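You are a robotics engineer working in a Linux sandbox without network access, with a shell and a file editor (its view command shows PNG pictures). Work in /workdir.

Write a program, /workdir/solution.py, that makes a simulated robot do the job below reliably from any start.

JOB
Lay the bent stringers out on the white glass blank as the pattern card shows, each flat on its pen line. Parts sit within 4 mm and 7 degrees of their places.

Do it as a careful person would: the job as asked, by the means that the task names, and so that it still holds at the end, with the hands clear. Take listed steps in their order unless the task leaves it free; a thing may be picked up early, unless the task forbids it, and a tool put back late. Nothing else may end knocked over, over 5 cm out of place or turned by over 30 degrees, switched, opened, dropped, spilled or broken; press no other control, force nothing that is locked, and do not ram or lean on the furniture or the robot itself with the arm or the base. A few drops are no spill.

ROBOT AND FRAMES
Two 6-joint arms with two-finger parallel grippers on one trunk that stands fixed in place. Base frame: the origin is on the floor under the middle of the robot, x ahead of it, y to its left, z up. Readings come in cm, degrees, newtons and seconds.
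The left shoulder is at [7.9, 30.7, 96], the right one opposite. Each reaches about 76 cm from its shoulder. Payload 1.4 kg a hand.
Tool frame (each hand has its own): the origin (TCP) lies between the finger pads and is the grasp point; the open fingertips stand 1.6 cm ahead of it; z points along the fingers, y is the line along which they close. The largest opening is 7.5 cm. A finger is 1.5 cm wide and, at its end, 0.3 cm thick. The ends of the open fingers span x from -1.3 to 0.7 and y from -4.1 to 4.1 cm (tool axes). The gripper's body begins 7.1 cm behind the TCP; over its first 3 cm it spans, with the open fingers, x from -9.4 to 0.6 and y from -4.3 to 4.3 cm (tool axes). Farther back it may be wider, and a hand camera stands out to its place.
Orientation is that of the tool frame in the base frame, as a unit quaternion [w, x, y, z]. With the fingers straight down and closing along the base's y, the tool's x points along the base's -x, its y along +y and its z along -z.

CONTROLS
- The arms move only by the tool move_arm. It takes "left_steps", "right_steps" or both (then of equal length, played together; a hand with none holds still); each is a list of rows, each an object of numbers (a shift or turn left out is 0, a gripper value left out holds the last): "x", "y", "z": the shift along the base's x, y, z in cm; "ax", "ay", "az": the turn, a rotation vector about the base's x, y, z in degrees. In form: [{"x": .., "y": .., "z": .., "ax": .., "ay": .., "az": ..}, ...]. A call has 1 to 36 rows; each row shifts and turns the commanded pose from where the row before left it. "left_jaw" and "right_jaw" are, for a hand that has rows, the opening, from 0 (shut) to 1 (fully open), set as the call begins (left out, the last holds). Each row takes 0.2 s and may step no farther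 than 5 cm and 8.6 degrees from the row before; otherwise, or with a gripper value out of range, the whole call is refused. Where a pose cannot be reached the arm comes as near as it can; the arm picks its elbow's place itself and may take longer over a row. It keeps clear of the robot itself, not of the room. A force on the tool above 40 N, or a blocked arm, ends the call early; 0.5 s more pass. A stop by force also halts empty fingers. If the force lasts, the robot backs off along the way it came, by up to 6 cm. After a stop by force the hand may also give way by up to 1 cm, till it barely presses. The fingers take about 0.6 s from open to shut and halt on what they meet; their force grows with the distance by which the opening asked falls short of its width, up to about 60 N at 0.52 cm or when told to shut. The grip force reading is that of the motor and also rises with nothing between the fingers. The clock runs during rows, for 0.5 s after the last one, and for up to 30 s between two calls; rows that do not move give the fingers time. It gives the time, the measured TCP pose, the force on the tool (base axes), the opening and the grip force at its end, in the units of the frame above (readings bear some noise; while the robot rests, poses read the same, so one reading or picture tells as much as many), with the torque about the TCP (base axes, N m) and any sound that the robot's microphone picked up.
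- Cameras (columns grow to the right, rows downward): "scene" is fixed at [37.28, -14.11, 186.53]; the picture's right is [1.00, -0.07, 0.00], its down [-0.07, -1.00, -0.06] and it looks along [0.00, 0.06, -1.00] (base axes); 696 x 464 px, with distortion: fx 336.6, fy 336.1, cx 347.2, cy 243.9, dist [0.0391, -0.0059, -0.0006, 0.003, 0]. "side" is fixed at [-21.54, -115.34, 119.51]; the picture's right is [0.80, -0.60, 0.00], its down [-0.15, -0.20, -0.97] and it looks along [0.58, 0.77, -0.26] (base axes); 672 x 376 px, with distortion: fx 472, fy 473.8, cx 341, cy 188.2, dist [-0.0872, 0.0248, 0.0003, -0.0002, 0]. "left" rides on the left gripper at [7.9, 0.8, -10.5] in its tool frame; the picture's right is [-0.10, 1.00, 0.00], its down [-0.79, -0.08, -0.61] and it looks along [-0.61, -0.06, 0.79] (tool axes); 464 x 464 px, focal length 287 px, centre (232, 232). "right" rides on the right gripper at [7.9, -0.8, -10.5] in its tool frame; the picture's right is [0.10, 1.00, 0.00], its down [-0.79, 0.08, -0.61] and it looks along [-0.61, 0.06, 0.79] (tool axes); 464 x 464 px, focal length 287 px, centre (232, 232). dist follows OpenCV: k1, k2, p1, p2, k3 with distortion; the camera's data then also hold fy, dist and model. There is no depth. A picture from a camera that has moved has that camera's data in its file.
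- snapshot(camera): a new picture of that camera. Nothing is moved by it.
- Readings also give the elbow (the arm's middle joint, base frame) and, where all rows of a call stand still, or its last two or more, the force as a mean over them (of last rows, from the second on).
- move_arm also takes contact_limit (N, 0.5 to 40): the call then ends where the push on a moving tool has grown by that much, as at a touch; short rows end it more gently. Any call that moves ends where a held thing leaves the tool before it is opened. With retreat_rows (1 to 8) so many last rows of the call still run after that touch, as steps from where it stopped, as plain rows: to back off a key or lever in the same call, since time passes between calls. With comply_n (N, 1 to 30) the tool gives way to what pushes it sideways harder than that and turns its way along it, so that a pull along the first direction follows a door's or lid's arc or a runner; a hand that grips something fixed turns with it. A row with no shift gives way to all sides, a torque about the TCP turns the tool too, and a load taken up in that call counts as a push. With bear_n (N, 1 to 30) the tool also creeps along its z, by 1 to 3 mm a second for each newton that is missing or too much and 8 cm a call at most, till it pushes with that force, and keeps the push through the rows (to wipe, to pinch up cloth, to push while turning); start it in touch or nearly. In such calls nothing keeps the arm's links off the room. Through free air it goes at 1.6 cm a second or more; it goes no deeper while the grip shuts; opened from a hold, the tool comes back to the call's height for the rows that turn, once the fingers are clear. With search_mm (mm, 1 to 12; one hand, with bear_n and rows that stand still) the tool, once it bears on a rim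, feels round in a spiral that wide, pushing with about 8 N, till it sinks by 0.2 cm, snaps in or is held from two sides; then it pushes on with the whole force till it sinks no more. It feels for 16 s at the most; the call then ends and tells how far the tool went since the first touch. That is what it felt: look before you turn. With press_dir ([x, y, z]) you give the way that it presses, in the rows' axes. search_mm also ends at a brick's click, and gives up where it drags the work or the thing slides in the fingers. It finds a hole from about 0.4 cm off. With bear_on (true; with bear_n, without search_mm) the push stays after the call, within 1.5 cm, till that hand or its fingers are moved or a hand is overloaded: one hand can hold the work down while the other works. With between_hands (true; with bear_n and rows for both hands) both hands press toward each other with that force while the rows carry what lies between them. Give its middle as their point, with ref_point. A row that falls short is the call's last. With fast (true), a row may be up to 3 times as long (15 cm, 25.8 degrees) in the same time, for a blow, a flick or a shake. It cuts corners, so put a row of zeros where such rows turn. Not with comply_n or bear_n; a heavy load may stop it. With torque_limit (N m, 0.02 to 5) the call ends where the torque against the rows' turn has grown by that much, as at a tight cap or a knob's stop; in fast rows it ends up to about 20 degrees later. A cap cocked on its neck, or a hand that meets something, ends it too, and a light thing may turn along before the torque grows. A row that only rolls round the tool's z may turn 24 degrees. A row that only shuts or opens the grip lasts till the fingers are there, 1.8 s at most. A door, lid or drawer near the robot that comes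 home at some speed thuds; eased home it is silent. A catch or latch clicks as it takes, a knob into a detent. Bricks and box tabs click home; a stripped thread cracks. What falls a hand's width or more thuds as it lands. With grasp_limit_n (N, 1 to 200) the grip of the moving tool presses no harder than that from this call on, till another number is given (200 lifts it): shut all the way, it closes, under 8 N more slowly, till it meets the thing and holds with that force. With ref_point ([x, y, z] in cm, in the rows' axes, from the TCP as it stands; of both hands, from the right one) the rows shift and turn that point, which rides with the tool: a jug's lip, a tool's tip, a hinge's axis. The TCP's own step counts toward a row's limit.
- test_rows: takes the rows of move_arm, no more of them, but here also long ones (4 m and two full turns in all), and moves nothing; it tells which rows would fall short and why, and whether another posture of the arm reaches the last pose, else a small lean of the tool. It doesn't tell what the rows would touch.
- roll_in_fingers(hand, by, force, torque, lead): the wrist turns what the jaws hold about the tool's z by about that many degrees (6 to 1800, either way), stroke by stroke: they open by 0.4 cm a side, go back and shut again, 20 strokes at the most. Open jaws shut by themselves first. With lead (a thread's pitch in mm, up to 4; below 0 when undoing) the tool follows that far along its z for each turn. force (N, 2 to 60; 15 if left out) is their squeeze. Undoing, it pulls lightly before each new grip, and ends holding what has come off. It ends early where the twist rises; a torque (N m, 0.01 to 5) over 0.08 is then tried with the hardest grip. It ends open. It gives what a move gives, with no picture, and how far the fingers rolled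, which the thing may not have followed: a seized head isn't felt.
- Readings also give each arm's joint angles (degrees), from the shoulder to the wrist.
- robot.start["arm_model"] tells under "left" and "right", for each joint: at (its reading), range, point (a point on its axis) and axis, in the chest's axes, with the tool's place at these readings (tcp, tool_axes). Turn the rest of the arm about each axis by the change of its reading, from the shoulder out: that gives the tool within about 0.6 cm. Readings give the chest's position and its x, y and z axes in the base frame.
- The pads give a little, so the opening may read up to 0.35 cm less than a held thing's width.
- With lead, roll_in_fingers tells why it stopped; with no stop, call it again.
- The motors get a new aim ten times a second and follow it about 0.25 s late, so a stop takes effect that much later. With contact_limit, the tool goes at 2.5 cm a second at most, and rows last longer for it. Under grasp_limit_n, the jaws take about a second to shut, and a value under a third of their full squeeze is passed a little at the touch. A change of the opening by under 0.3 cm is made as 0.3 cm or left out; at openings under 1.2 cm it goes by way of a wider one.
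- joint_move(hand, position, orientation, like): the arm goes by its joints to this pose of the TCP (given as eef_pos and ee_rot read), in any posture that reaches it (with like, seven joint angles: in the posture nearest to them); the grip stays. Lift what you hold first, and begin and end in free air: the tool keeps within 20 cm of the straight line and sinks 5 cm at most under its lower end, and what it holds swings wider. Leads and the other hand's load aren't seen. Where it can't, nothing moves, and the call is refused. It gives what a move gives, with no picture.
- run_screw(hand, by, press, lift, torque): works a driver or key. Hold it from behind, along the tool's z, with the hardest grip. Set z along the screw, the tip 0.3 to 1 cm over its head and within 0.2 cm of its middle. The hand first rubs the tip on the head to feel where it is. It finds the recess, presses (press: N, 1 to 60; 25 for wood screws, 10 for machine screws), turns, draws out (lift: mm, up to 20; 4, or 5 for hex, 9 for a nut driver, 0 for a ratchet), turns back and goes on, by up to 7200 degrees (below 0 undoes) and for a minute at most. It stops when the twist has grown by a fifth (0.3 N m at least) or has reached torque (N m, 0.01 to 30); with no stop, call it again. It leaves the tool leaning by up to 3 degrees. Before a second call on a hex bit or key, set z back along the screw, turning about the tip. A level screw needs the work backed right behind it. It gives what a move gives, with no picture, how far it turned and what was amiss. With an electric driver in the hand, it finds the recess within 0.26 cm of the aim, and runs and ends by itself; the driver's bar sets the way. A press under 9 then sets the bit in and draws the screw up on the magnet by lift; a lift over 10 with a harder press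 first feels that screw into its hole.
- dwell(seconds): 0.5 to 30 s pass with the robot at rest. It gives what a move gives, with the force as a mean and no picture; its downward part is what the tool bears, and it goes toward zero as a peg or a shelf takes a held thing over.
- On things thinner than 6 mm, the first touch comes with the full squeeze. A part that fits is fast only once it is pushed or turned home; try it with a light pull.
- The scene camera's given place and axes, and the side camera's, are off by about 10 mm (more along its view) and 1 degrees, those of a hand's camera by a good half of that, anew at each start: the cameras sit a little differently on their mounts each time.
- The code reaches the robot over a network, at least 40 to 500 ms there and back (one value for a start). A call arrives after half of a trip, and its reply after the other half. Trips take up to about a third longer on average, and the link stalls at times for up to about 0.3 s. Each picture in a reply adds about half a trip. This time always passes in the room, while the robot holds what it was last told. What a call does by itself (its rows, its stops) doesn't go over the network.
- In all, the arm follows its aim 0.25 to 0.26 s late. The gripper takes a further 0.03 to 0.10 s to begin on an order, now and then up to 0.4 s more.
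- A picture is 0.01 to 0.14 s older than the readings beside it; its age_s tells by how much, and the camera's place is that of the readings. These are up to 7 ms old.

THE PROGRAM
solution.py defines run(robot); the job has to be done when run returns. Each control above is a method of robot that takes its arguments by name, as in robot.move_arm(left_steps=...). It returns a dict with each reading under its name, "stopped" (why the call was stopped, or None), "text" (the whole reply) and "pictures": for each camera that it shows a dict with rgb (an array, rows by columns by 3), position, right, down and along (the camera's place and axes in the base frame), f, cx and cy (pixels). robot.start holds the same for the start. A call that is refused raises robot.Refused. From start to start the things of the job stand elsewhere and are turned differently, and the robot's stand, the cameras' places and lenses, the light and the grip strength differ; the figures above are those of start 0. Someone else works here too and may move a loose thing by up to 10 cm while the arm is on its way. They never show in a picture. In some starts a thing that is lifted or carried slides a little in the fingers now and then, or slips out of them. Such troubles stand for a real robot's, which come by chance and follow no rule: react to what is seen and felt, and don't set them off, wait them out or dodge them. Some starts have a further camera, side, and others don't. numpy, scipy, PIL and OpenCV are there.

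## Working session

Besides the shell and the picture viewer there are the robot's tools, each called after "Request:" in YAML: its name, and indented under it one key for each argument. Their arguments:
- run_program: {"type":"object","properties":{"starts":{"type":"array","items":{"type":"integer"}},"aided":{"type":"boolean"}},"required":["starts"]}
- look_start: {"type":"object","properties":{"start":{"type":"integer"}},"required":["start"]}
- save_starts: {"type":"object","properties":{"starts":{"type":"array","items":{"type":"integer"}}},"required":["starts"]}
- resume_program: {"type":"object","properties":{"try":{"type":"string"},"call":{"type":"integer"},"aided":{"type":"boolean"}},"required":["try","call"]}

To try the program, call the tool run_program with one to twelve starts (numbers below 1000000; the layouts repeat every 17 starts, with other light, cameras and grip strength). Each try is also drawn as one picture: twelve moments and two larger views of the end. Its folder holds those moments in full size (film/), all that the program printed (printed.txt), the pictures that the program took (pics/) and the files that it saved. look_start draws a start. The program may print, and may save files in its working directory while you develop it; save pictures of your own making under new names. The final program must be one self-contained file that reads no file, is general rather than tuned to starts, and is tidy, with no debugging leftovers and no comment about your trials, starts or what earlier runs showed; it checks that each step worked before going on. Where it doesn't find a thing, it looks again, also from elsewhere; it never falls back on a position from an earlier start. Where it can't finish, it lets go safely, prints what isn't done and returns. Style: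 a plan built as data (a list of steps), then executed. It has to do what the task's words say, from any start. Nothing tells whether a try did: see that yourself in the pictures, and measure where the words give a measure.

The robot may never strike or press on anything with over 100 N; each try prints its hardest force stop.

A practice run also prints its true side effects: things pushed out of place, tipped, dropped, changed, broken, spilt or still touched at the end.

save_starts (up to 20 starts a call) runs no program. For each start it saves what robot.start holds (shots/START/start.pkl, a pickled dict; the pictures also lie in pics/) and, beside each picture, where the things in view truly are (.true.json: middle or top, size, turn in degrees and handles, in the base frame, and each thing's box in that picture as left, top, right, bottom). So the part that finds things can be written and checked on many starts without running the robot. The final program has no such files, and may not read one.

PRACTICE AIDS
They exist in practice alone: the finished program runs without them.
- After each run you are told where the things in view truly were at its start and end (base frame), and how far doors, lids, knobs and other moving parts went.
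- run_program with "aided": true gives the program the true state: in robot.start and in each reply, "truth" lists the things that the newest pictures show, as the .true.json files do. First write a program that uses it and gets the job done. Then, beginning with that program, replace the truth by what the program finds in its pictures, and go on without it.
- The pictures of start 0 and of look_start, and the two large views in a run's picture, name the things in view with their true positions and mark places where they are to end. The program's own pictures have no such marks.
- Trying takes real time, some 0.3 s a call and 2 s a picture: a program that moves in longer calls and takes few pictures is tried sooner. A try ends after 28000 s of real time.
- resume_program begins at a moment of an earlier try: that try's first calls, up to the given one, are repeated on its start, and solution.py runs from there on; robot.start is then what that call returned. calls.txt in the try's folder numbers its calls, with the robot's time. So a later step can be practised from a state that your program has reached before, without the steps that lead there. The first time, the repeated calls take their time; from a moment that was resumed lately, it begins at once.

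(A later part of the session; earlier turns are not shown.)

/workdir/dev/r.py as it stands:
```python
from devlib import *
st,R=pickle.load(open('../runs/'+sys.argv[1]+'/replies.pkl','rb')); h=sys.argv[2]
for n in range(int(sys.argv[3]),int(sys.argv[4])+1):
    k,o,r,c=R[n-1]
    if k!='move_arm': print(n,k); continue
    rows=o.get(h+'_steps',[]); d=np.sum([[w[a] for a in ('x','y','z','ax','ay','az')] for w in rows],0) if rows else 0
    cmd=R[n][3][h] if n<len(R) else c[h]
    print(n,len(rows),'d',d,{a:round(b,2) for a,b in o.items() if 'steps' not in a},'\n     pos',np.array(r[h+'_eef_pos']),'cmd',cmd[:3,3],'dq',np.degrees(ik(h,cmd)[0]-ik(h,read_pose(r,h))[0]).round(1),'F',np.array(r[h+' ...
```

```bash
cd /workdir/dev && cat p4_parts.py
```

```text
# ------------------------------------------------------------ the stringers

CHANNEL = {"black": 0, "red": 1, "orange": 1, "green": 2, "blue": 3}
COLOURS = [(0.4, 0.9, 0.26), (2.27, 0.5, 0.18), (-1.92, 0.5, 0.22)]    # hue, its range, usual strength
UNSEEN = np.float32(200)
SHAPES = {kind: line - line.mean(0) for kind, line in PATTERN}


class Relief:
    """A map of the heights of the table, mat, blank, slabs and ribs; the card's ground counts as very high."""

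    CELL, CORNER, SIZE = 0.1, np.array([0.0, -90.0]), (1000, 1700)

    def __init__(self, world):
        self.map = np.full(self.SIZE, TABLE, np.float32)
        for name in ("mat", "left", "right", "blank"):
            self.fixed = self.map.copy()
            if name in world.things:
                T = world.pose(name)
                self.fill(T, world.things[name].rim)
                for x, y, hx, hy in world.things[name].ribs:
                    self.fill(T, rectangle(hx, hy, RIB_HEIGHT, (x, y)))
        self.table = world.pose("mat") if "mat" in world.things else planar(*world.middle() - (4, 0), 0, TABLE)
        self.card = world.card()
        self.fill(self.card, rectangle(25, CARD_HALF + 0.4, 30.0, (24.6, 0)))

    def cells(self, P):
        return (P[..., 1::-1] - self.CORNER[::-1]) / self.CELL

    def fill(self, T, rim):
        P, mask = apply(T, rim), np.zeros(self.SIZE, np.uint8)
        fill_hull(mask, self.cells(P))
        i, j = np.nonzero(mask)
        xy = np.c_[i, j] * self.CELL + self.CORNER
        self.map[i, j] = np.maximum(self.map[i, j], P[0, 2] - (xy - P[0, :2]) @ T[:2, 2] / T[2, 2])

    def height(self, P, heights=None):
        return sample(self.map if heights is None else heights, self.cells(np.asarray(P)), TABLE, True)


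def plane_to_picture(view, corner, cell, z):
    """The homography from the cells (column along y, row along x) of a level grid to a hand camera's pixels."""
    K = np.array([[view.f[0], 0, view.centre[0]], [0, view.f[1], view.centre[1]], [0, 0, 1]])
    return K @ view.T[:3, :3].T @ np.c_[(0, cell, 0), (cell, 0, 0), np.r_[corner, z] - view.T[:3, 3]]


def mark_rods(view, relief):
    """Gives a located view, for each colour and pixel, its evidence of a rod, how much that counts, and above what height."""
    size = view.log.shape[::-1]
    ground = np.full(view.log.shape, TABLE, np.float32)
    walls = np.zeros(view.log.shape, np.uint8)
    for z in TABLE + np.arange(0.05, 3.0, 0.1):
        top = cv2.warpPerspective(relief.map, plane_to_picture(view, relief.CORNER, relief.CELL, z), size,
                                  flags=cv2.INTER_NEAREST, borderValue=TABLE)
        ground[top > z], walls[top > z] = z, top[top > z] > z + 0.13
    rays = view.rays()
    depth = (view.T[2, 3] - TABLE) / np.maximum(-rays[..., 2], 0.01)
    x, y, _ = apply(inv(relief.table), view.T[:3, 3] + rays * depth[..., None]).transpose(2, 0, 1)
    ground[(ground > TABLE + 2.9) | (view.hidden > 0) | (depth > 46) | (x > TABLE_BACK) | (abs(y) > TABLE_HALF)] = UNSEEN
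    low = ground < TABLE + 0.3
    steps = cv2.morphologyEx(ground, cv2.MORPH_GRADIENT, disc(3)) > 0.12
    walls[x < 0.3 - TABLE_FRONT] = 1
    view.ground = [np.where((cv2.dilate(walls, disc(2)) > 0) | (steps & low), UNSEEN, ground)] + [ground] * 3

    rgb = view.rgb.astype(np.float32)
    logs = np.log(blur(rgb, 0.7) + 0.06 * np.percentile(rgb, 99) + 4)
    chroma = logs - np.roll(logs, -1, 2)
    chroma -= (cv2.medianBlur(np.clip(chroma * 100 + 128, 0, 255).astype(np.uint8), 21) - 127.5) / 100
    strength, hue = np.hypot(chroma[..., 0], chroma[..., 1]), np.arctan2(chroma[..., 1], chroma[..., 0])
    colours = [strength / usual * np.clip(1 + (span - abs(wrap(hue - h))) / 0.4, 0, 1) for h, span, usual in COLOURS]
    grey = rgb.mean(2) + 3
    dark = (1 - grey / cv2.morphologyEx(blur(grey, 0.7), cv2.MORPH_CLOSE, disc(7))) / 0.6
    usual = cv2.medianBlur(np.clip(grey, 0, 255).astype(np.uint8), 15) + 0.5
    odd = abs(blur(grey, 0.4) - usual) / usual / 0.22
    width = np.clip(2 * ROD * view.f[0] / (depth - 1), 1, 6)
    view.rods = [ridges(e.astype(np.float32), width) for e in [np.where(low, odd, dark)] + colours]
    view.rods[0] *= np.clip(2 - blur(strength, 1.0) / 0.09, 0, 1)
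    near = np.clip(1.7 - depth / 40, 0, 1)
    votes = [cv2.dilate(vote(e), disc(1)) for e in view.rods]
    view.yes = [(100 * near * v).astype(np.uint8) for v in votes]
    view.say = [(100 * near * (1 - 0.55 * low * (1 - votes[0]))).astype(np.uint8)] + [(100 * near).astype(np.uint8)] * 3


def ridges(image, width, sigma=1.5):
    """How much each pixel looks like the middle of a bright line that wide; 1 for a line of height 1."""
    smooth = blur(image, sigma)
    xx, yy, xy, x, y = (cv2.Sobel(smooth, -1, i, j, scale=s) for i, j, s in
                        ((2, 0, 0.25), (0, 2, 0.25), (1, 1, 0.25), (1, 0, 0.125), (0, 1, 0.125)))
    root = np.hypot((xx - yy) / 2, xy)
    across, along = root - (xx + yy) / 2, -root - (xx + yy) / 2
    spread = sigma ** 2 + 0.9 + width ** 2 / 12
    height = (across - 0.5 * abs(along)) * spread ** 1.5 * 2.5 / width
    off_middle = np.hypot(x, y) / np.maximum(across, 1e-6)
    return (np.maximum(height, 0) * np.clip(1.6 - off_middle / 1.2, 0, 1)).astype(np.float32)


def vote(evidence):
    return np.clip((evidence - 0.25) / 0.3, 0, 1)


class Sweep:
    """For each colour, how well the views agree on a rod at each point above a rectangle of the table."""

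    CELL, LEVELS, DOUBT = 0.17, 24, 0.25

    def __init__(self, views, low, high):
        self.origin = np.r_[low, TABLE + 0.1]
        rows, columns = ((np.asarray(high) - low) / self.CELL + 1).astype(int)
        self.agreed = np.zeros((4, rows, columns, self.LEVELS), np.float32)
        for level in range(self.LEVELS):
            z = self.origin[2] + level * self.CELL
            sums = np.zeros((6, rows, columns), np.uint16)
            for view in views:
                H = plane_to_picture(view, low, self.CELL, z)
                front = np.add.outer(H[2, 1] * np.arange(rows) + H[2, 2], H[2, 0] * np.arange(columns)) > 0
                seen = [ground < z for ground in view.ground[:2]]
                for total, image, k in zip(sums, view.yes + view.say[:2], (0, 1, 1, 1, 0, 1)):
                    total += front * cv2.warpPerspective(image * seen[k], H, (columns, rows),
                                                         flags=cv2.WARP_INVERSE_MAP | cv2.INTER_LINEAR)
            self.agreed[..., level] = (sums[:4] / 100 + self.DOUBT) / (sums[[4, 5, 5, 5]] / 100 + 1)

    def cloud(self, channel):
        """The points at which the views agree best."""
        agreed = self.agreed[channel]
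        found = agreed.max(2) > 0.56
        return np.c_[np.argwhere(found), agreed[found].argmax(1)] * self.CELL + self.origin

    def guesses(self, kind, count=40):
        """Parts laid through random triples of the cloud's points, two on one leg and one on the next; the best ones."""
        cloud, shape, random = self.cloud(CHANNEL[kind]), SHAPES[kind], np.random.default_rng(0)
        if len(cloud) < 12:
            return []
        anchors = random.permutation(cloud)[:2500]
        near = cKDTree(anchors).query(anchors, 260, distance_upper_bound=5.5)[1]
        agreed = np.pad(self.agreed[CHANNEL[kind]], 1, constant_values=self.DOUBT)
        samples = along_lines([shape], 0.3, 0.2)[0]
        scores, poses = np.zeros(len(anchors)), np.tile(np.eye(4), (len(anchors), 1, 1))
        bends = list(itertools.product(range(1, len(shape) - 1), (1, -1)))
        for k, order in bends * (120 // len(bends)):
            x, leg = unit(shape[k + order] - shape[k]), unit(shape[k - order] - shape[k])
            y = unit(leg - (leg @ x) * x)
            b, c = anchors[near[np.arange(len(near)), random.integers((near < len(near)).sum(1), size=(2, len(near)))]] - anchors
            u = units(b)
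            v = c - (c * u).sum(1, keepdims=True) * u
            along = (c * u).sum(1) - np.linalg.norm(v, axis=1) * (leg @ x) / (leg @ y)
            u, along = u * np.sign(-along)[:, None], -abs(along)
            T = poses_of(np.stack([u, units(v), np.cross(u, units(v))], 2), anchors + u * along[:, None])
            some = np.flatnonzero((np.linalg.norm(b, axis=1) > 1) & (np.linalg.norm(v, axis=1) > 0.8) & (abs(T[:, 2, 2]) > 0.6))
            T = T[some] @ inv(pose(np.c_[x, y, np.cross(x, y)], shape[k]))
            cells = np.round((T[:, :3, :3] @ samples.T + T[:, :3, 3:] - self.origin[:, None]) / self.CELL).astype(int) + 1
            score = agreed[tuple(np.clip(cells[:, i], 0, agreed.shape[i] - 1) for i in range(3))].mean(1)
            better = score > scores[some]
            scores[some[better]], poses[some[better]] = score[better], T[better]
        left, parts = np.argsort(-scores)[:(scores > 0.42).sum()], []
        P = apply(poses, samples[::2])
        while len(left) and len(parts) < count:
            parts.append(Part(kind, poses[left[0]]))
            left = left[line_distance(P[left], parts[-1].line()).max(1) > 0.9]
        return parts


def line_distance(P, line):
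    """The distance of points from a polyline."""
    a, d = line[:-1], np.diff(line, axis=0)
    D = np.asarray(P)[..., None, :] - a
    t = np.clip((D * d).sum(-1) / ((d * d).sum(-1) + 1e-9), 0, 1)
    return np.linalg.norm(D - t[..., None] * d, axis=-1).min(-1)


def rigid_fit(P, Q):
    """The pose that best carries the points P to Q."""
    u, _, v = np.linalg.svd((Q - Q.mean(0)).T @ (P - P.mean(0)))
    R = u @ np.diag([1, 1, np.linalg.det(u @ v)]) @ v
    return pose(R, Q.mean(0) - R @ P.mean(0))


def overhang(P, middle):
    """How far, seen from above, a point lies outside the hull of others; below zero inside."""
    return -cv2.pointPolygonTest(cv2.convexHull(P[:, :2].astype(np.float32)), tuple(middle[:2]), True)


class Part:
    """A stringer and where it lies."""

    def __init__(self, kind, T):
        self.kind, self.T, self.shape = kind, T, SHAPES[kind]
        self.samples, self.ways, self.legs = along_lines([self.shape], 0.25, 0.35)
        self.merit, self.stale, self.fresh, self.target = 1.0, False, False, None

    def line(self):
        return apply(self.T, self.shape)

    def points(self):
        return along_lines([self.line()], 0.2, 0)[0]

    def distance(self, other):
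        """How near two parts come to each other, seen from above."""
        return line_distance(self.points()[:, :2], other.line()[:, :2]).min()

    def height_over(self, other):
        """How much higher than another part this one is where they cross, or None."""
        P, Q = self.points(), other.points()
        far, k = cKDTree(Q[:, :2]).query(P[:, :2])
        return (P[:, 2] - Q[k, 2])[far < 0.3].max() if far.min() < 0.3 else None

    def rests_on(self, relief):
        """Whether the part could lie so: on top of things or under the blank, neither sunk nor afloat."""
        P = self.points()
        gaps = P[:, 2] - ROD - relief.height(P)
        return P[:, 2].min() > TABLE - 0.9 and gaps.min() < 0.9 and np.percentile(P[:, 2] - relief.height(P, relief.fixed), 20) > -0.3

    def balanced(self, relief, others):
        """Whether the part's middle is borne by what it touches."""
        P = self.points()
        touching = P[:, 2] - relief.height(P) < ROD + 0.45
        for other in others:
            touching |= line_distance(P, other.line()) < 0.55
        return touching.any() and overhang(P[touching], P.mean(0)) < 0.8

    def seen_in(self, view, P):
        uv = view.project(P)
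        return (sample(view.ground[CHANNEL[self.kind]], uv, UNSEEN, True) < P[:, 2] + 0.12) \
            & ((P - view.T[:3, 3]) @ view.T[:3, 2] > 3)

    def fit(self, views, reaches=(0.35, 0.2, 0.12), spread=(0.1, 0.1, 0.1, 0.3, 0.3, 0.3), frame=None):
        """Moves the part onto its lines in the views; the spread tells how far it may turn and shift in the frame."""
        frame = pose(None, self.T[:3, 3]) if frame is None else frame
        x, first = np.zeros(6), inv(frame) @ self.T
        for reach in reaches:
            H = np.diag(np.array(spread, float) ** -2)
            g = H @ x
            P, ways = apply(self.T, self.samples), self.ways @ self.T[:3, :3].T
            for view in views:
                show = self.seen_in(view, P)
                if show.sum() < 3:
                    continue
                scale = view.f[0] / np.linalg.norm(P[show] - view.T[:3, 3], axis=1)
                pixels = np.maximum(reach * scale, 1.5)
                cut = Across(view, P[show], ways[show], int(pixels.max()) + 2, spread=1)
                response = sample(view.rods[CHANNEL[self.kind]], cut.places, 0).mean(2)
                offset, height = cut.peaks(response, response > 0.3, pixels)
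                J = pixel_jacobian(view, view.T, P[show], cut.normal) @ adjoint(frame)
                w = vote(height) / (1 + (2 * offset / pixels) ** 2) / (0.4 + 0.002 * scale ** 2 * show.sum() ** 0.5)
                H += J.T @ (J * w[:, None])
                g -= J.T @ (w * offset)
            x -= np.linalg.solve(H, g)
            self.T = frame @ twist(x) @ first
        return self

    def track(self, view, spread, frame):
        """Finds the part in one view, within some spreads of its pose; gives the share of it that shows there."""
        steps = np.random.default_rng(0).normal(size=(6000, 6)) * np.linspace(0, 1.6, 6000)[:, None]
        T = frame @ poses_of(Rotation.from_rotvec((steps * spread)[:, :3]).as_matrix(), (steps * spread)[:, 3:]) \
            @ inv(frame) @ self.T
        uv = view.project(apply(T, self.samples[::2]))
        evidence = blur(cv2.dilate(vote(view.rods[CHANNEL[self.kind]]), disc(1)), 1.0)
        evidence[view.hidden > 0] = 0.5
        self.T = T[np.argmax(sample(evidence, uv, 0.5).mean(1) - 0.006 * (steps ** 2).sum(1))]
        self.fit([view], (0.25, 0.15, 0.1), spread, frame)
        total, count = self.votes([view])
        shares = (np.bincount(self.legs, total) + 0.5) / (np.bincount(self.legs, count) + 1.0)
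        return min(total.sum() / (count.sum() + 1.0), shares.min() + 0.3)

    def votes(self, views, taken=None):
        """For each sample point the views' votes for a rod, and all their votes."""
        P, k = apply(self.T, self.samples), CHANNEL[self.kind]
        sums = np.zeros((2, len(P)))
        for i, view in enumerate(views):
            show = self.seen_in(view, P)
            if show.any():
                uv = view.project(P)
                if taken is not None:
                    show &= sample(taken[i], uv, 1, True) == 0
                sums += [show * sample(image, uv, 0) / 100 for image in (view.yes[k], view.say[k])]
        return sums

    def support(self, views, taken=None):
        """The length (cm) on each leg that the views bear out, and the whole length that they speak against."""
        total, count = self.votes(views, taken)
        agreed, weight = total / (count + 1e-6), np.minimum(count / min(len(views), 1.6), 1)
        return (0.25 * np.bincount(self.legs, weight * np.clip(agreed / 0.4 - 0.75, 0, 1)),
                0.25 * (weight * np.clip(1.5 - agreed / 0.4, 0, 1)).sum())


def find_parts(views, relief, low, high, known=()):
    """The stringers, besides the known ones, that the views show within a rectangle of the table."""
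    sweep = Sweep(views, low, high)
    taken = [np.zeros(view.log.shape, np.uint8) for view in views]
    options = [guess.fit(views) for kind in SHAPES for guess in sweep.guesses(kind)]
    options = [part for part in options if part.rests_on(relief)]

    def merit(part):
        legs, against = part.support(views, taken)
        part.bent = np.sort(legs)[-2] > 0.7 and against < 0.3 * legs.sum()
        part.merit = (legs.sum() - 1.5 * against) / (0.25 * len(part.samples))
        return legs.sum() - 1.5 * against + 2 * part.bent - 2.5

    def take(part):
        for view, mask in zip(views, taken):
            view.draw(mask, part.line(), 4)

    for part in known:
        take(part)
    chosen = []
    while options:
        merits = [merit(part) for part in options]
        best = options[int(np.argmax(merits))]
        if max(merits) > 0:
            chosen.append(best)
            take(best)
        options = [part for part, m in zip(options, merits) if m > 0 and part is not best]
    return [part for part in chosen if part.bent
            and (part.merit > 0.8 or part.balanced(relief, [other for other in [*chosen, *known] if other is not part]))]
```

```bash
cd /workdir/dev && python3 r.py 025_start50 right 113 119; python3 r.py 024_start42 right 513 519;  python3 r.py 024_start42 left 415 419
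```

```text
113 snapshot
114 2 d [0. 0. 0. 0. 0. 0.] {'grasp_limit_n': 200.0, 'right_jaw': np.float64(0.23)} 
     pos [ 35.97 -23.15  80.07] cmd [ 35.78 -23.01  80.04] dq [ 0.1  0.1 -0.1  0.5  0.4  0.3] F [-4. -1.  1.] w 1.73 q [ 16.  21.   0. 122.  35.  82. -72.] 
115 4 d [-0.03  0.02 -3.11  0.26  0.06 -0.37] {} 
     pos [ 35.8  -23.2   77.14] cmd [ 35.76 -22.99  76.92] dq [ 0.1  0.3  0.1 -0.5  0.5  0.1] F [-1.  0.  2.] w 1.73 q [ 16.  26.   0. 124.  29.  82. -72.] 
116 2 d [-0.04  0.21 -0.42  0.48  0.09  0.21] {} 
     pos [ 35.7  -23.03  76.64] cmd [ 35.72 -22.79  76.51] dq [ 0.2  0.1  0.2 -0.6  0.3  0.1] F [-2. -0.  1.] w 1.73 q [ 16.  27.   0. 124.  28.  81. -72.] 
117 4 d [ 0.07  0.04 -1.28 -0.08 -0.31  0.18] {} 
     pos [ 35.62 -22.96  75.54] cmd [ 35.78 -22.75  75.23] dq [ 0.2  0.5  0.1 -1.1  0.3  0.3] F [-2. -0. 10.] w 1.73 q [ 16.  29.   0. 124.  25.  81. -72.] 
118 2 d [0. 0. 0. 0. 0. 0.] {'grasp_limit_n': 18.0, 'right_jaw': 0.0} 
     pos [ 35.49 -22.98  75.58] cmd [ 35.49 -22.98  75.58] dq [0. 0. 0. 0. 0. 0.] F [-1.  0.  5.] w 0.19 q [ 16.  29.   0. 124.  26.  81. -72.] stopped in row 2 (right hand): the force on the tool passed its limit at 40 N (the readings are from after the stop); the commanded pose is now the measured one
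119 2 d [0. 0. 0. 0. 0. 0.] {'grasp_limit_n': 18.0, 'right_jaw': 0.17} 
     pos [ 35.64 -22.93  75.6 ] cmd [ 35.49 -22.98  75.58] dq [-0.   0.1 -0.1  0.4  0.  -0.1] F [2. 1. 2.] w 1.3 q [ 16.  28.   0. 124.  25.  81. -72.] 
513 snapshot
514 2 d [0. 0. 0. 0. 0. 0.] {'grasp_limit_n': 200.0, 'right_jaw': np.float64(0.23)} 
     pos [ 35.61 -15.14  80.7 ] cmd [ 35.86 -15.39  80.35] dq [-0.4  0.6 -0.2 -0.5 -0.4 -0.1] F [-2. -2.  1.] w 1.72 q [ 24.  32.   0. 104.  44.  88.  16.] 
515 4 d [ 0.04 -0.04 -3.09 -0.16  0.02 -0.17] {} 
     pos [ 35.56 -15.18  77.63] cmd [ 35.9  -15.43  77.26] dq [-0.4  0.8 -0.4 -0.4 -0.5 -0.2] F [-2. -1.  2.] w 1.72 q [ 24.  36.   0. 106.  38.  88.  16.] 
516 2 d [ 0.34 -0.25 -0.57 -0.44 -0.23 -0.56] {} 
     pos [ 35.81 -15.39  77.01] cmd [ 36.24 -15.67  76.68] dq [-0.3  0.8 -0.6 -0.3 -1.  -0.3] F [-1. -0.  1.] w 1.72 q [ 23.  37.   0. 106.  37.  88.  16.] 
517 4 d [ 0.09 -0.04 -1.35 -0.44 -0.23  0.02] {} 
     pos [ 35.89 -15.37  75.83] cmd [ 36.32 -15.71  75.34] dq [-0.2  0.8 -0.3 -0.9 -1.3 -0.3] F [2. 1. 6.] w 1.72 q [ 23.  39.   0. 106.  35.  88.  16.] 
518 2 d [0. 0. 0. 0. 0. 0.] {'grasp_limit_n': 18.0, 'right_jaw': 0.0} 
     pos [ 35.91 -15.28  75.87] cmd [ 35.91 -15.28  75.87] dq [0. 0. 0. 0. 0. 0.] F [0. 0. 3.] w 0.2 q [ 23.  39.   0. 106.  35.  89.  16.] stopped in row 1 (right hand): the force on the tool passed its limit at 40 N (the readings are from after the stop); the commanded pose is now the measured one
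519 2 d [0. 0. 0. 0. 0. 0.] {'grasp_limit_n': 18.0, 'right_jaw': 0.17} 
     pos [ 35.94 -15.44  75.89] cmd [ 35.91 -15.28  75.87] dq [ 0.1  0.   0.  -0.2  0.3 -0.1] F [4. 0. 2.] w 1.29 q [ 23.  39.   0. 106.  35.  89.  16.] 
415 9 d [-0.28  3.38 -0.07 -1.74 -0.26 -0.21] {} 
     pos [29.19 18.41 80.34] cmd [31.24 15.13 83.52] dq [ -0.2  -0.6  -0.6  -6.9 -12.7   2.8] F [-5. 13. -4.] w 7.5 q [  5.  12.   0. 144.  11.  65.  34.] 
416 9 d [-0.34  3.17 -0.2   0.25  0.86  0.01] {} 
     pos [29.05 21.53 80.34] cmd [30.9  18.3  83.32] dq [ -0.3  -0.3  -0.8  -4.7 -13.5   2.7] F [-9. 12. -3.] w 7.5 q [ -2.  12.   0. 143.  16.  63.  26.] 
417 3 d [-0.23  0.05 -0.16 -0.03  0.73  0.59] {} 
     pos [28.97 21.56 80.33] cmd [30.67 18.36 83.16] dq [ -0.3  -0.3  -0.3  -5.  -13.3   3.3] F [-5. 13. -4.] w 7.5 q [ -2.  12.   0. 143.  16.  63.  26.] 
418 10 d [-0.17  0.03 -2.17 -0.03  0.55  0.57] {} 
     pos [28.41 21.71 78.82] cmd [28.41 21.71 78.82] dq [0. 0. 0. 0. 0. 0.] F [0. 6. 8.] w 7.46 q [ -2.  15.   0. 145.  12.  63.  26.] stopped in row 10 (left hand): the force on the tool passed its limit at 44 N (the readings are from after the stop); the commanded pose is now the measured one
419 6 d [0. 0. 4. 0. 0. 0.] {} 
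     pos [28.51 21.63 82.62] cmd [28.41 21.71 82.82] dq [ 0.4 -0.1 -0.4  1.1 -0.3 -0. ] F [-0.  1. -2.] w 7.46 q [ -2.   7.   0. 142.  23.  63.  26.] 
```

```bash
cd /workdir/dev && cat p3_world.py
```

```text
# ------------------------------------ where the cameras and large things are

JAW, TIP = 7.5, 1.58
FINGER = np.array([(TIP, -0.55, 0.55, 0.27), (-0.7, -2.1, 0.8, 0.5), (-3.0, -3.8, 1.0, 1.1), (-6.6, -6.4, 1.4, 2.0)])
PLANAR = [2, 3, 4]
MOVABLE = ("blank", "left", "right")
# What is allowed for in turn to make a view fit: a shift (cm) of the things that don't, and a factor on the joints' play.
TRIALS = [(0, 1), (0, 3), (0.4, 1), (1.5, 1), (0, 7)]
Fix = namedtuple("Fix", "count due fit x P own seen slack")


def finger_outline(side, opening):
    """Convex pieces of one finger in the tool frame."""
    rings = [[(x, side * (opening / 2 + y), z) for x in (back, front) for y in (0, thick)]
             for z, back, front, thick in FINGER]
    return [np.array(a + b) for a, b in zip(rings, rings[1:])]


def fill_hull(mask, uv):
    hull = cv2.convexHull(np.round(np.clip(uv, -2000, 2000) * 8).astype(np.int32))
    cv2.fillConvexPoly(mask, hull, 1, shift=3)


def behind_beam(view):
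    """The pixels of a hand camera that show the robot's beam."""
    rays = view.rays()
    ends = (BEAM + [[-0.4], [0.4]] - view.T[:3, 3])[:, None, None] / np.where(abs(rays) < 1e-9, 1e-9, rays)
    return ends.max(0).min(-1) > np.maximum(ends.min(0).max(-1), 0)


def astray(fit, due, least=30, share=0.55):
    """Whether at least so many points of a thing's outline and marks should show, and less than a share does."""
    return due.sum() >= least and fit.sum() < share * due.sum()


class Thing:
    """A large thing with straight edges that the cameras find their bearings by."""

    def __init__(self, T, free, spread, outline, contrast):
        self.base, self.free, self.spread, self.rim = T, free, np.array(spread, float), outline
        self.outline, self.contrast = along_lines([outline], 0.8, 0.6)[:2], contrast
        self.pen, self.ribs, self.index, self.facing = None, [], None, np.array([0, 0, 1.0])

    def marks(self, eye):
        """What shows from an eye in the thing's frame: (points, ways, band's span or None, contrast, weight)."""
        def plain(P, steepness):
            far = np.linalg.norm(eye - P, axis=1)
            return (eye[2] > steepness * far) & (far < 42)

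        def faces_eye(P, ways):
            return ((eye - P) * np.cross(ways, self.facing)).sum(1)

        side_shows = faces_eye(*self.outline) > 0
        sharp = [a[~side_shows & (not self.ribs or plain(self.outline[0], 0.33))] for a in self.outline]
        if self.pen is not None:
            some = plain(self.pen[0], 0.4)
            return [(*sharp, None, self.contrast, 0.35), (*(a[some] for a in self.pen), np.zeros(3), 0.03, 1.0)]
        if self.ribs:
            outlines = [rectangle(hx, hy, RIB_HEIGHT / 2, (x, y)) for x, y, hx, hy in self.ribs]
            P, ways, _ = along_lines(outlines, 0.9, 0.25)
            some = (faces_eye(P, ways) > 1.0) & plain(P, 0.42)
            return [(*sharp, None, self.contrast, 0.5), (P[some], ways[some], np.array([0, 0, RIB_HEIGHT]), 0.12, 0.7)]
        return [(*self.outline, None, self.contrast, 0.3 - 0.15 * side_shows)]


class World:
    """A Kalman filter over both arms' joint errors, their cameras' mounts and the large things' poses."""

    ARM_SPREAD = np.r_[np.radians([0.55, 0.6, 0.8, 3, 1.6, 2.5]), 0, 0.0006, 0.0005, 0.007, 0.006, 0,
                       [0.01] * 3, 0.45, 0.45, 0.7, [0.12] * 3] + 1e-6
    SAG = np.array([0, 0.0013, 0.0002, 0.0065, 0.0045, 0])
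    PLAY = np.radians([0.08, 0.08, 0.1, 0.15, 0.2, 0.2])

    def __init__(self, mounts):
        self.nominal = mounts
        self.things = {}
        self.arm = {"left": np.arange(21), "right": 21 + np.arange(21)}
        self.tips = {}
        self.spread = np.r_[self.ARM_SPREAD, self.ARM_SPREAD]
        self.x, self.P = np.zeros(42), np.diag(self.spread ** 2)

    def put(self, name, thing):
        """Adds a thing, or forgets all that was known of its pose."""
        if name in self.things:
            thing.index = self.things[name].index
        else:
            thing.index = len(self.x) + np.arange(len(thing.free))
            self.x, self.P, self.spread = (np.pad(a, (0, len(thing.free))) for a in (self.x, self.P, self.spread))
        self.x[thing.index], self.P[thing.index], self.P[:, thing.index] = 0, 0, 0
        self.P[thing.index, thing.index], self.spread[thing.index] = thing.spread ** 2, thing.spread
        self.things[name] = thing

    def pose(self, name, x=None):
        thing, change = self.things[name], np.zeros(6)
        change[thing.free] = (self.x if x is None else x)[thing.index]
        return thing.base @ twist(change)

    def middle(self):
        return (self.pose("left")[:2, 3] + self.pose("right")[:2, 3]) / 2

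    def card(self):
        """The card's pose; until it has been seen, the nearest that it could have."""
        if "card" in self.things:
            return self.pose("card")
        return planar(*(self.middle() + (14, 0) if self.things else (48, -8)), 0, TABLE)

    def mount(self, hand, x=None):
        return self.nominal[hand] @ twist((self.x if x is None else x)[self.arm[hand][12:18]])

    def errors(self, hand, a, x=None):
        """By how much the joints truly differ from their readings a, and the shift that the arm's zeroing adds."""
        e = (self.x if x is None else x)[self.arm[hand]]
        shift = fk(hand, ZEROED[hand])[:3, 3] - fk(hand, ZEROED[hand] + e[:6])[:3, 3] + e[18:]
        return e[:6] + (self.SAG + e[6:12]) * added_load(hand, a), shift

    def tool(self, hand, a, x=None):
        """The true pose of the tool at the joint readings a."""
        turns, shift = self.errors(hand, a, x)
        return shifted(fk(hand, a + turns), shift)

    def reading_for(self, hand, T):
        """The pose that the arm reads when its tool is truly at T."""
        turns, shift = self.errors(hand, ik(hand, T)[0])
        a = ik(hand, shifted(T, -shift))[0]
        return fk(hand, a - self.errors(hand, a - turns)[0])

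    def camera_model(self, view, x):
        """The camera's pose by the joints, its change with the state, and the spread that play adds."""
        points, axes, _ = links(view.hand, view.joints)
        T = self.tool(view.hand, view.joints, x) @ self.mount(view.hand, x)
        joints = np.vstack([axes.T, np.cross(points, axes).T])
        points, axes, tool = links(view.hand, ZEROED[view.hand])
        zeroing = np.vstack([np.zeros((3, 6)), np.cross(axes, tool[:3, 3] - points).T])
        A = np.zeros((6, len(x)))
        A[:, self.arm[view.hand]] = np.hstack([joints - zeroing, joints * added_load(view.hand, view.joints),
                                               adjoint(T), np.eye(6)[:, 3:]])
        play = np.hstack([joints * self.PLAY * view.slack, adjoint(T) * np.r_[[0.0005] * 3, [0.03] * 3]])
        back = np.linalg.inv(adjoint(T))
        return T, A, back @ play @ play.T @ back.T

    def hide_robot(self, view, margin):
        """Gives a view the pose that the joints tell of, and masks what it shows of the hand and the beam."""
        view.T, mount = self.camera_model(view, self.x)[0], self.mount(view.hand)
        mask = behind_beam(view).astype(np.uint8)
        for side in (1, -1):
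            for piece in finger_outline(side, view.opening):
                fill_hull(mask, view.project(piece, mount))
        for front, half, low in ((1.4, 2.6 + view.opening / 2, -5.7), (0.8, 4.5, -7.0)):
            fill_hull(mask, view.project(list(itertools.product((-9, front), (-half, half), (low, -9))), mount))
        view.hidden = cv2.dilate(mask, disc(margin))

    def covered(self, name, P, eye, outline=False):
        """Whether the blank or a slab hides points of another thing, or is the white ground of its white outline."""
        hidden = np.zeros(len(P), bool)
        for other in {"blank", *SIDE} - {name}:
            T = inv(self.pose(other))
            Q, E = apply(T, P), apply(T, eye)
            through = abs(Q + (E - Q) * (-Q[:, 2:] / (E[2] - Q[:, 2:])))[:, :2].max(1)
            hidden |= (Q[:, 2] < -0.2) & (np.minimum(through, abs(Q[:, :2]).max(1)) < 11.7)
            hidden |= outline & (Q[:, 2] > 0.6) & (through < 11.7)
        return hidden

    def edges(self, view, name, T, thing_pose, reach_of):
        """Looks for a thing's marks near where they should show; also counts its outline's and other marks that should."""
        found, due = [], np.zeros(2, int)
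        for local, ways, span, contrast, weight in self.things[name].marks(apply(inv(thing_pose), T[:3, 3])):
            P, ways = apply(thing_pose, local), ways @ thing_pose[:3, :3].T
            far = np.linalg.norm(P - T[:3, 3], axis=1)
            show = (sample(view.blind, view.project(P, T), 1, True) == 0) & ((P - T[:3, 3]) @ T[:3, 2] > 3) & (far < 55)
            show &= ~self.covered(name, P, T[:3, 3], span is None)
            if not show.any():
                continue
            local, P, ways, weight = local[show], P[show], ways[show], (weight * show)[show]
            normal = Across(view, P, ways, 0, T).normal
            reach = reach_of(pixel_jacobian(view, T, P, normal))
            if span is None:
                depth = np.clip(reach / 2, 3, 20).astype(int)
                cut = Across(view, P, ways, int(reach.max() + depth.max() / 2) + 2, T)
                sums = cut.sums(view.log, view.blind)
                response = cut.window(sums, -3, -1) - cut.window(sums, 1, 3)
                least = np.minimum(response, cut.window(sums, -depth, -1) - cut.window(sums, 1, depth))
                weight = weight * np.minimum(1, 5 / depth)
            else:
                width = abs(((view.project(P + span / 2, T) - view.project(P - span / 2, T)) * normal).sum(1))
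                cut = Across(view, P, ways, int(min(reach.max(), 12) + width.max() / 2) + 5, T)
                least, response = cut.band(cut.sums(-view.log, view.blind), width)
                least[reach > 12] = 0
                weight = weight * np.minimum(1, 3 / (width + 0.1))
            offset, height = cut.peaks(response, least > contrast, reach)
            ok = height > 0
            sort = np.full(len(P), int(span is not None))
            due[sort[0]] += (ok | np.isfinite(least[:, abs(cut.offsets) < 1]).all(1)).sum()
            found.append(np.c_[local, cut.uv + cut.normal * offset[:, None], cut.normal, weight, reach, sort][ok])
        return (np.vstack(found) if found else np.zeros((0, 10))), due

    def equations(self, view, x, own, seen, narrowing, scale=0.6):
        """The normal equations of one view over the state and the view's own small error."""
        n = len(x)
        T, A, play = self.camera_model(view, x)
        T = T @ twist(own)
        H, g, fit = np.zeros((n + 6, n + 6)), np.zeros(n + 6), {}
        H[n:, n:] = np.linalg.inv(play)
        g[n:] = H[n:, n:] @ own
        for name, (E, due) in seen.items():
            P = apply(self.pose(name, x), E[:, :3])
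            r = ((view.project(P, T) - E[:, 3:5]) * E[:, 5:7]).sum(1)
            w = E[:, 7] ** 2 / (1 + (r / np.maximum(E[:, 8] / narrowing, scale)) ** 2) ** 2
            J, G = pixel_jacobian(view, T, P, E[:, 5:7]), self.relative(name, x, T, A)
            H += G.T @ (J.T @ (J * w[:, None])) @ G
            g += G.T @ (J.T @ (w * r))
            near = abs(r) < np.maximum(1.2, 0.1 * view.f[0] / np.linalg.norm(P - T[:3, 3], axis=1))
            fit[name] = np.bincount(E[near, 9].astype(int), minlength=2), due
        return H, g, fit

    def relative(self, name, x, T, A):
        """How a thing moves against the camera when the state and the view's own error change."""
        G = -np.hstack([A, adjoint(T)])
        G[:, self.things[name].index] += adjoint(self.pose(name, x))[:, self.things[name].free]
        return G

    def settle(self, view, x, own, seen, narrowings):
        """Solves for the state and the view's own error from the edges seen."""
        n = len(x)
        prior = np.pad(np.linalg.inv(self.P), (0, 6))
        for narrowing in narrowings:
            H, g, fit = self.equations(view, x, own, seen, narrowing)
            step = np.linalg.solve(H + prior, -g - prior[:, :n] @ (x - self.x))
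            x, own = x + step[:n], own + step[n:]
        return x, own, np.linalg.inv(H + prior), fit

    def follow(self, view):
        """Seeks the edges ever more narrowly, as the view's pose gets surer."""
        x, own, spread, _ = self.settle(view, self.x, np.zeros(6), {}, (1,))
        for _ in range(8):
            T, A, _ = self.camera_model(view, x)
            T, seen = T @ twist(own), {}
            for name in self.things:
                G = self.relative(name, x, T, A)
                C = G @ spread @ G.T
                seen[name] = self.edges(view, name, T, self.pose(name, x),
                                        lambda J: np.clip(2.5 * np.sqrt(((J @ C) * J).sum(1)), 2.5, 60))
            x, own, settled, _ = self.settle(view, x, own, seen, (2, 4, 6))
            if all(len(E) == 0 or np.percentile(E[:, 8], 75) < 3 for E, _ in seen.values()):
                break
            spread = 0.2 * spread + settled
        x, own, settled, fit = self.settle(view, x, own, seen, (6,))
        return Fix(*np.sum(list(fit.values()), (0, 2)), fit, x, settled[:-6, :-6], own, seen, view.slack)

    def locate(self, view, trials, rods=()):
        """Sets the view's true pose from the edges that no rod hides, allowing for more mishaps till they fit."""
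        self.hide_robot(view, 3 if view.hand in self.tips else 22)
        view.blind = view.hidden.copy()
        for line in rods:
            view.draw(view.blind, line, round(0.7 * view.f[0] / np.linalg.norm(line.mean(0) - view.T[:3, 3])))
        before, doubted, best = self.P, MOVABLE, None
        for doubt, view.slack in trials:
            if doubt and not doubted:
                continue
            self.P = before.copy()
            for name in MOVABLE:
                self.loosen(name, doubt if name in doubted else 0.01)
            fix = self.follow(view)
            if best is None or fix.count > 1.1 * best.count + 6:
                best = fix
            doubted = [name for name in MOVABLE if astray(*best.fit[name], 50 if name in SIDE else 20, 0.7)]
            if not doubted and best.count >= 0.8 * best.due - 6:
                break
        self.P, view.own, view.seen, view.slack = before, best.own, best.seen, best.slack
        view.T = self.camera_model(view, best.x)[0] @ twist(best.own)
        return best

    def learn(self, fix):
        self.x, self.P = fix.x, fix.P

    def move(self, name, T):
        """Takes it that a thing now lies near the pose T."""
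        thing = self.things[name]
        thing.base, thing.spread = T, 0.2 * thing.spread
        self.put(name, thing)
        self.loosen(name, 1.0)

    def loosen(self, name, doubt):
        """Allows for a thing's having shifted by about so many cm."""
        thing = self.things[name]
        self.P[thing.index, thing.index] += (doubt * np.array([0.02, 0.02, 0.07, 1, 1, 0.2])[thing.free]) ** 2

    def adjust(self, views, scales=(0.6, 0.6, 0.6)):
        """Solves for the whole state anew from the views' edges and the fingertips, heeding misfits up to the scales."""
        n = len(self.x)
        for scale in scales:
            H = np.diag(self.spread ** -2.0)
            g = H @ self.x
            for hand, (view, uv) in self.tips.items():
                T, P = self.mount(hand), np.repeat(apex_points(view.opening), 2, 0)
                normals = np.tile(np.eye(2), (2, 1))
                J = np.zeros((4, n))
                J[:, self.arm[hand][12:18]] = -pixel_jacobian(view, T, P, normals) @ adjoint(T) / 0.15
                H += J.T @ J
                g += J.T @ (view.project(P[::2], T) - uv).ravel() / 0.15
            parts = []
            for view in views:
                Hv, gv, _ = self.equations(view, self.x, view.own, view.seen, 6, scale)
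                K = np.linalg.solve(Hv[n:, n:], np.c_[Hv[n:, :n], gv[n:]])
                H += Hv[:n, :n] - Hv[:n, n:] @ K[:, :n]
                g += gv[:n] - Hv[:n, n:] @ K[:, n]
                parts.append(K)
            step = np.linalg.solve(H, -g)
            self.x, self.P = self.x + step, np.linalg.inv(H)
            for view, K in zip(views, parts):
                view.own = view.own - K[:, n] - K[:, :n] @ step
        for view in views:
            view.T = self.camera_model(view, self.x)[0] @ twist(view.own)

    def measure_tips(self, views):
        """Finds both fingertips in one hand's views with open jaws, against the brightest ground there is."""
        tips = []
        for u, v in views[0].project(apex_points(views[0].opening), self.mount(views[0].hand)).astype(int):
            crops = [view.rgb[v - 30:v + 30, u - 30:u + 30].astype(np.float32).mean(2) for view in views]
            tip = finger_apex(np.percentile(crops, 85, axis=0))
            if tip is None:
                return False
            tips.append(tip + (u - 30, v - 30))
        if not 110 < np.linalg.norm(tips[0] - tips[1]) < 205:
            return False
        self.tips[views[0].hand] = views[0], np.array(tips)
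        return True

    def search(self, name, views, guesses):
        """Of several poses for a thing, the one whose outline shows best, and how well (0 to 1)."""
        local, ways = self.things[name].outline
        local, out = local[::2], np.cross(ways[::2], self.things[name].facing)
        guesses = np.array(guesses)
        P, out = apply(guesses, local), out @ guesses[:, :3, :3].transpose(0, 2, 1)
        total, count = np.zeros(P.shape[:2]), np.zeros(P.shape[:2])
        for view in views:
            inner, outer = view.project(P - 0.6 * out), view.project(P + 0.6 * out)
            step = sample(view.log, inner) - sample(view.log, outer)
            step[(sample(view.hidden, inner, 1, True) > 0) | (sample(view.hidden, outer, 1, True) > 0)] = np.nan
            step[self.covered(name, P.reshape(-1, 3), view.T[:3, 3]).reshape(step.shape)] = np.nan
            total += np.nan_to_num(np.clip(step / self.things[name].contrast / 2, -0.3, 1))
            count += np.isfinite(step)
        scores = (total / (count + 0.5)).mean(1)
        return guesses[scores.argmax()], scores.max()


def apex_points(opening):
    """The front corners of the fingertips, as the camera sees them."""
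    return np.array([[0.55, s * (opening / 2 + 0.19), 1.55] for s in (1, -1)])


def finger_apex(grey):
    """The top of the dark finger that stands up into a small picture."""
    ground, dark = np.median(grey[:12]), np.percentile(grey, 3)
    if ground < 1.6 * dark + 15:
        return None
    solid = cv2.morphologyEx((grey < (ground + dark) / 2).astype(np.uint8), cv2.MORPH_OPEN, np.ones((4, 4), np.uint8))
    count, labels = cv2.connectedComponents(solid)
    if count < 2 or not labels[-1].any():
        return None
    rows, columns = np.nonzero(labels == np.bincount(labels[-1][labels[-1] > 0]).argmax())
    v, u = rows.min(), round(columns[rows == rows.min()].mean())
    if v < 6 or v > len(grey) - 8 or not 8 < u < grey.shape[1] - 9:
        return None
    patch = grey[v - 5:v + 5, u - 7:u + 8]
    ground = np.median(patch[:2])
    cover = np.clip((ground - patch) / (ground - dark) * 1.2 - 0.1, 0, 1)
    widths = np.maximum.accumulate(cover.sum(1))
    top = np.interp(2.0, widths + 1e-6 * np.arange(10), np.arange(10))
    weights = cover * np.clip(1.5 - abs(np.arange(10) - top - 1.0), 0, 1)[:, None]
    return np.array([u - 7 + weights.sum(0) @ np.arange(15) / weights.sum(), v - 5 + top])


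def blank_at(T, spread=1.0, pen=True):
    thing = Thing(T, list(range(6)), [0.012, 0.012, 0.04 * spread, 2 * spread, 2 * spread, 0.15],
                  rectangle(BLANK_TOP, BLANK_TOP), 0.3)
    thing.pen = PEN if pen else None
    return thing


def slab_at(T, ribs=(), spread=1.0):
    thing = Thing(T, PLANAR, [0.04 * spread, 2 * spread, 2 * spread], rectangle(*SLAB_HALF), 0.3)
    thing.ribs = list(ribs)
    return thing


def mat_at(T):
    return Thing(T, PLANAR, [0.02, 0.4, 0.4], rectangle(MAT_HALF, MAT_HALF), 0.1)


def card_at(T):
    """The card's frame lies in the middle of its foot, with x away from the robot."""
    rim = np.array([[0, CARD_HALF, 9], [0, CARD_HALF, 0.1], [0, -CARD_HALF, 0.1], [0, -CARD_HALF, 9]])
    thing = Thing(T, PLANAR, [0.02, 0.5, 0.5], rim @ ry(CARD_LEAN).T, 0.3)
    thing.facing = -ry(CARD_LEAN)[:, 0]
    return thing


def hand_view(picture, hand, opening, mount):
    view = View(picture)
    view.hand, view.opening, view.slack = hand, opening, 1.0
    view.joints = ik(hand, view.T @ inv(mount))[0]
    return view


def read_pose(reply, hand):
    q = reply[hand + "_ee_rot"]
    return pose(Rotation.from_quat([*q[1:], q[0]]).as_matrix(), reply[hand + "_eef_pos"])


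def planar(x, y, turn, z):
    return pose(rz(turn), (x, y, z))


def best_marks(world, name, views, options):
    """Of several things that may lie there, the one whose marks the views bear out best."""
    def merit(thing):
        world.things[name] = thing
        counts = [world.edges(view, name, view.T, thing.base, lambda J: np.full(len(J), 2.5)) for view in views]
        return sum(len(E) - 0.3 * due.sum() for E, due in counts)

    before = world.things[name]
    best = max(options, key=merit)
    world.things[name] = before
    return best


def heading(T):
    return math.atan2(T[1, 0], T[0, 0])


def refine_search(world, name, views, T, reach, turns=(-5, -2.5, 0, 2.5, 5)):
    """Searches for a thing round the pose T, first coarsely and then finely: (pose, score)."""
    for step in (1.0, 0.25):
        guesses = [pose(rz(math.radians(t)) @ T[:3, :3], T[:3, 3] + (dx, dy, 0)) for t in turns
                   for dx in np.arange(-reach[0], reach[0] + 0.01, step)
                   for dy in np.arange(-reach[1], reach[1] + 0.01, step)]
        T, score = world.search(name, views, guesses)
        reach, turns = (1, 1), (-1.5, -0.7, 0, 0.7, 1.5)
    return T, score


def build_world(world, views):
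    """Turns the rough outlines into the full model: pen lines, ribs, mat and card, and both arms' errors."""
    for hand in SIDE:
        world.measure_tips([view for view in views if view.hand == hand and view.opening > 7])
    world.adjust([])
    for doubt in (1.0, 0.5, 0.15):
        world.P = np.diag((doubt * world.spread) ** 2)
        for view in views:
            world.locate(view, TRIALS[:1])
            view.own = np.zeros(6)
        world.adjust(views, (60 * doubt, 30 * doubt, 15 * doubt, 4, 2, 1))
        if doubt > 0.2:
            for name, thing in world.things.items():
                T = refine_search(world, name, views, world.pose(name), (6, 6))[0]
                thing.base = planar(*T[:2, 3], heading(T), thing.base[2, 3])
                world.put(name, thing)
    options = {"blank": [blank_at(world.pose("blank") @ pose(rz(q * np.pi / 2)), 0.15) for q in range(2)]}
    for name in SIDE:
        options[name] = [slab_at(world.pose(name) @ pose(rz(q * np.pi / 2)), ribs, 0.15)
                         for ribs in RIBS for q in range(4)]
    for name, things in options.items():
        near = sorted(views, key=lambda view: -len(view.seen[name][0]))[:4]
        thing = best_marks(world, name, near, things)
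        if name == "blank":
            thing.base = planar(*thing.base[:2, 3], heading(thing.base), TABLE + 0.85)
        world.put(name, thing)
    middle = world.middle()
    for name, make, centre, reach, z in (("mat", mat_at, middle, (8, 8), TABLE + MAT_THICK),
                                         ("card", card_at, middle + (17, 0), (7, 16), TABLE)):
        world.put(name, make(planar(*centre, 0, z)))
        T, score = refine_search(world, name, views, world.pose(name), reach)
        if score > 0.12:
            world.put(name, make(T))
        else:
            del world.things[name]
    for learn in (True, False):
        for view in views:
            fix = world.locate(view, [trial for trial in TRIALS if not trial[0]])
            if learn:
                world.learn(fix)
        world.adjust(views)
```

```bash
cd /workdir/runs && grep -o "passed its limit at [0-9]* N" -r */printed.txt | sed 's/printed.txt:passed its limit at//' | tr '\n' ';' ; echo; ls | tr '\n' ' '; cat ../dev/s3.py; cat ../dev/chk.py
```

```text
018_start3/ 40 N;019_start17/ 40 N;019_start17/ 40 N;019_start18/ 40 N;019_start18/ 40 N;019_start18/ 40 N;019_start18/ 40 N;019_start18/ 40 N;019_start18/ 40 N;019_start18/ 40 N;019_start18/ 40 N;019_start18/ 40 N;019_start25/ 40 N;019_start25/ 40 N;019_start25/ 43 N;019_start25/ 43 N;019_start25/ 41 N;019_start25/ 42 N;019_start25/ 42 N;019_start25/ 42 N;019_start25/ 44 N;019_start25/ 42 N;019_start25/ 43 N;019_start27/ 41 N;019_start27/ 42 N;019_start27/ 42 N;019_start27/ 42 N;019_start27/ 41 N;019_start27/ 42 N;019_start27/ 42 N;019_start27/ 41 N;019_start27/ 42 N;019_start28/ 40 N;024_start42/ 44 N;024_start42/ 40 N;025_start50/ 40 N;
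002_start1 003_start0 004_start10 004_start6 005_start0 005_start1 005_start10 005_start15 005_start2 005_start3 005_start8 005_start9 006_start13 007_start13 007_start8 008_start13 008_start8 009_start0 009_start1 009_start2 009_start3 009_start4 009_start5 009_start6 009_start7 010_start10 010_start11 010_start12 010_start14 010_start15 010_start16 010_start9 011_start13 012_start13 013_start2 014_start2 015_start2 016_start0 017_start13 017_start3 018_start3 018_start9 019_start17 019_start18 019_start19 019_start23 019_start25 019_start27 019_start28 019_start32 020_start17 020_start18 021_start18 022_start18 023_start32 024_start38 024_start42 025_start39 025_start41 025_start44 025_start46 025_start48 025_start50 import re,glob,sys,pickle; from lib import *
np.set_printoptions(precision=2,suppress=True,linewidth=200)
rows=[]
for f in sorted(sum((glob.glob(f'/workdir/runs/{a}*/debug.txt') for a in sys.argv[1:]),[])):
    L=open(f).read().split('\n'); st,R=pickle.load(open(f.replace('debug.txt','replies.pkl'),'rb'))
    for a,b in zip(L,L[1:]):
        m=re.search(r'PICK v\d+ (\w+) \[(.*?)\] ->(\w+) (\w+) cost ([\d.]+) open ([\d.]+) pr True',a)
        n=re.search(r'\[(\d+)\]   shut w ([\d.]+) off \[(.*?)\] F',b)
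        if m and n:
            h=m[4]; k=int(n[1])-1; p=np.array(m[2].split(),float); r=np.hypot(p[0]-6,p[1]-30*SIDE[h])
            z=lambda i:R[i][2][h+'_eef_pos'][2]; F=lambda i:R[i][2][h+'_contact_force'][2]; c=lambda i:R[i+1][3][h][2,3]
            rows.append((r,float(n[2]),F(k-2),F(k-1),F(k),c(k-2)-z(k-2),c(k-1)-z(k-1),z(k-2)-z(k-1),c(k-2)-c(k-1),float(n[3].split()[2])))
A=np.array(sorted(rows)); print('r w Fhover Fpress Fshut lagH lagP moved cmd off'); print(A[:45]); print(A[45::6])
"""chk.py 'bx by bt, x y t, ...' : true misfit (cm/deg) of each listed part"""
import sys; from lib import *
def chk(s):
    A=[np.array(a.split(),float) for a in s.split(',')]; b=A[0]; best=None
    for q in (0,90):
        C=np.array([(l.min(0)+l.max(0))[:2]/2 for _,l in PATTERN])@rz(np.radians(b[2]+q))[:2,:2].T+b[:2]
        D=np.linalg.norm(np.array(A[1:])[:,None,:2]-C,axis=2); i,j=linear_sum_assignment(D)
        if best is None or D[i,j].sum()<best[0].sum(): best=D[i,j],j,(np.array(A[1:])[:,:2]-C[j]).mean(0)
    t=[abs((a[2]-b[2]+45)%90-45) for a in A[1:]]
    print(len(t),'max %.2f cm %.0f deg |'%(best[0].max(),max(t)),' '.join(f'{k}:{d:.2f}' for k,d in sorted(zip(best[1],best[0]))),'mean',best[2].round(2))
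for s in sys.argv[1:]: chk(s)
```

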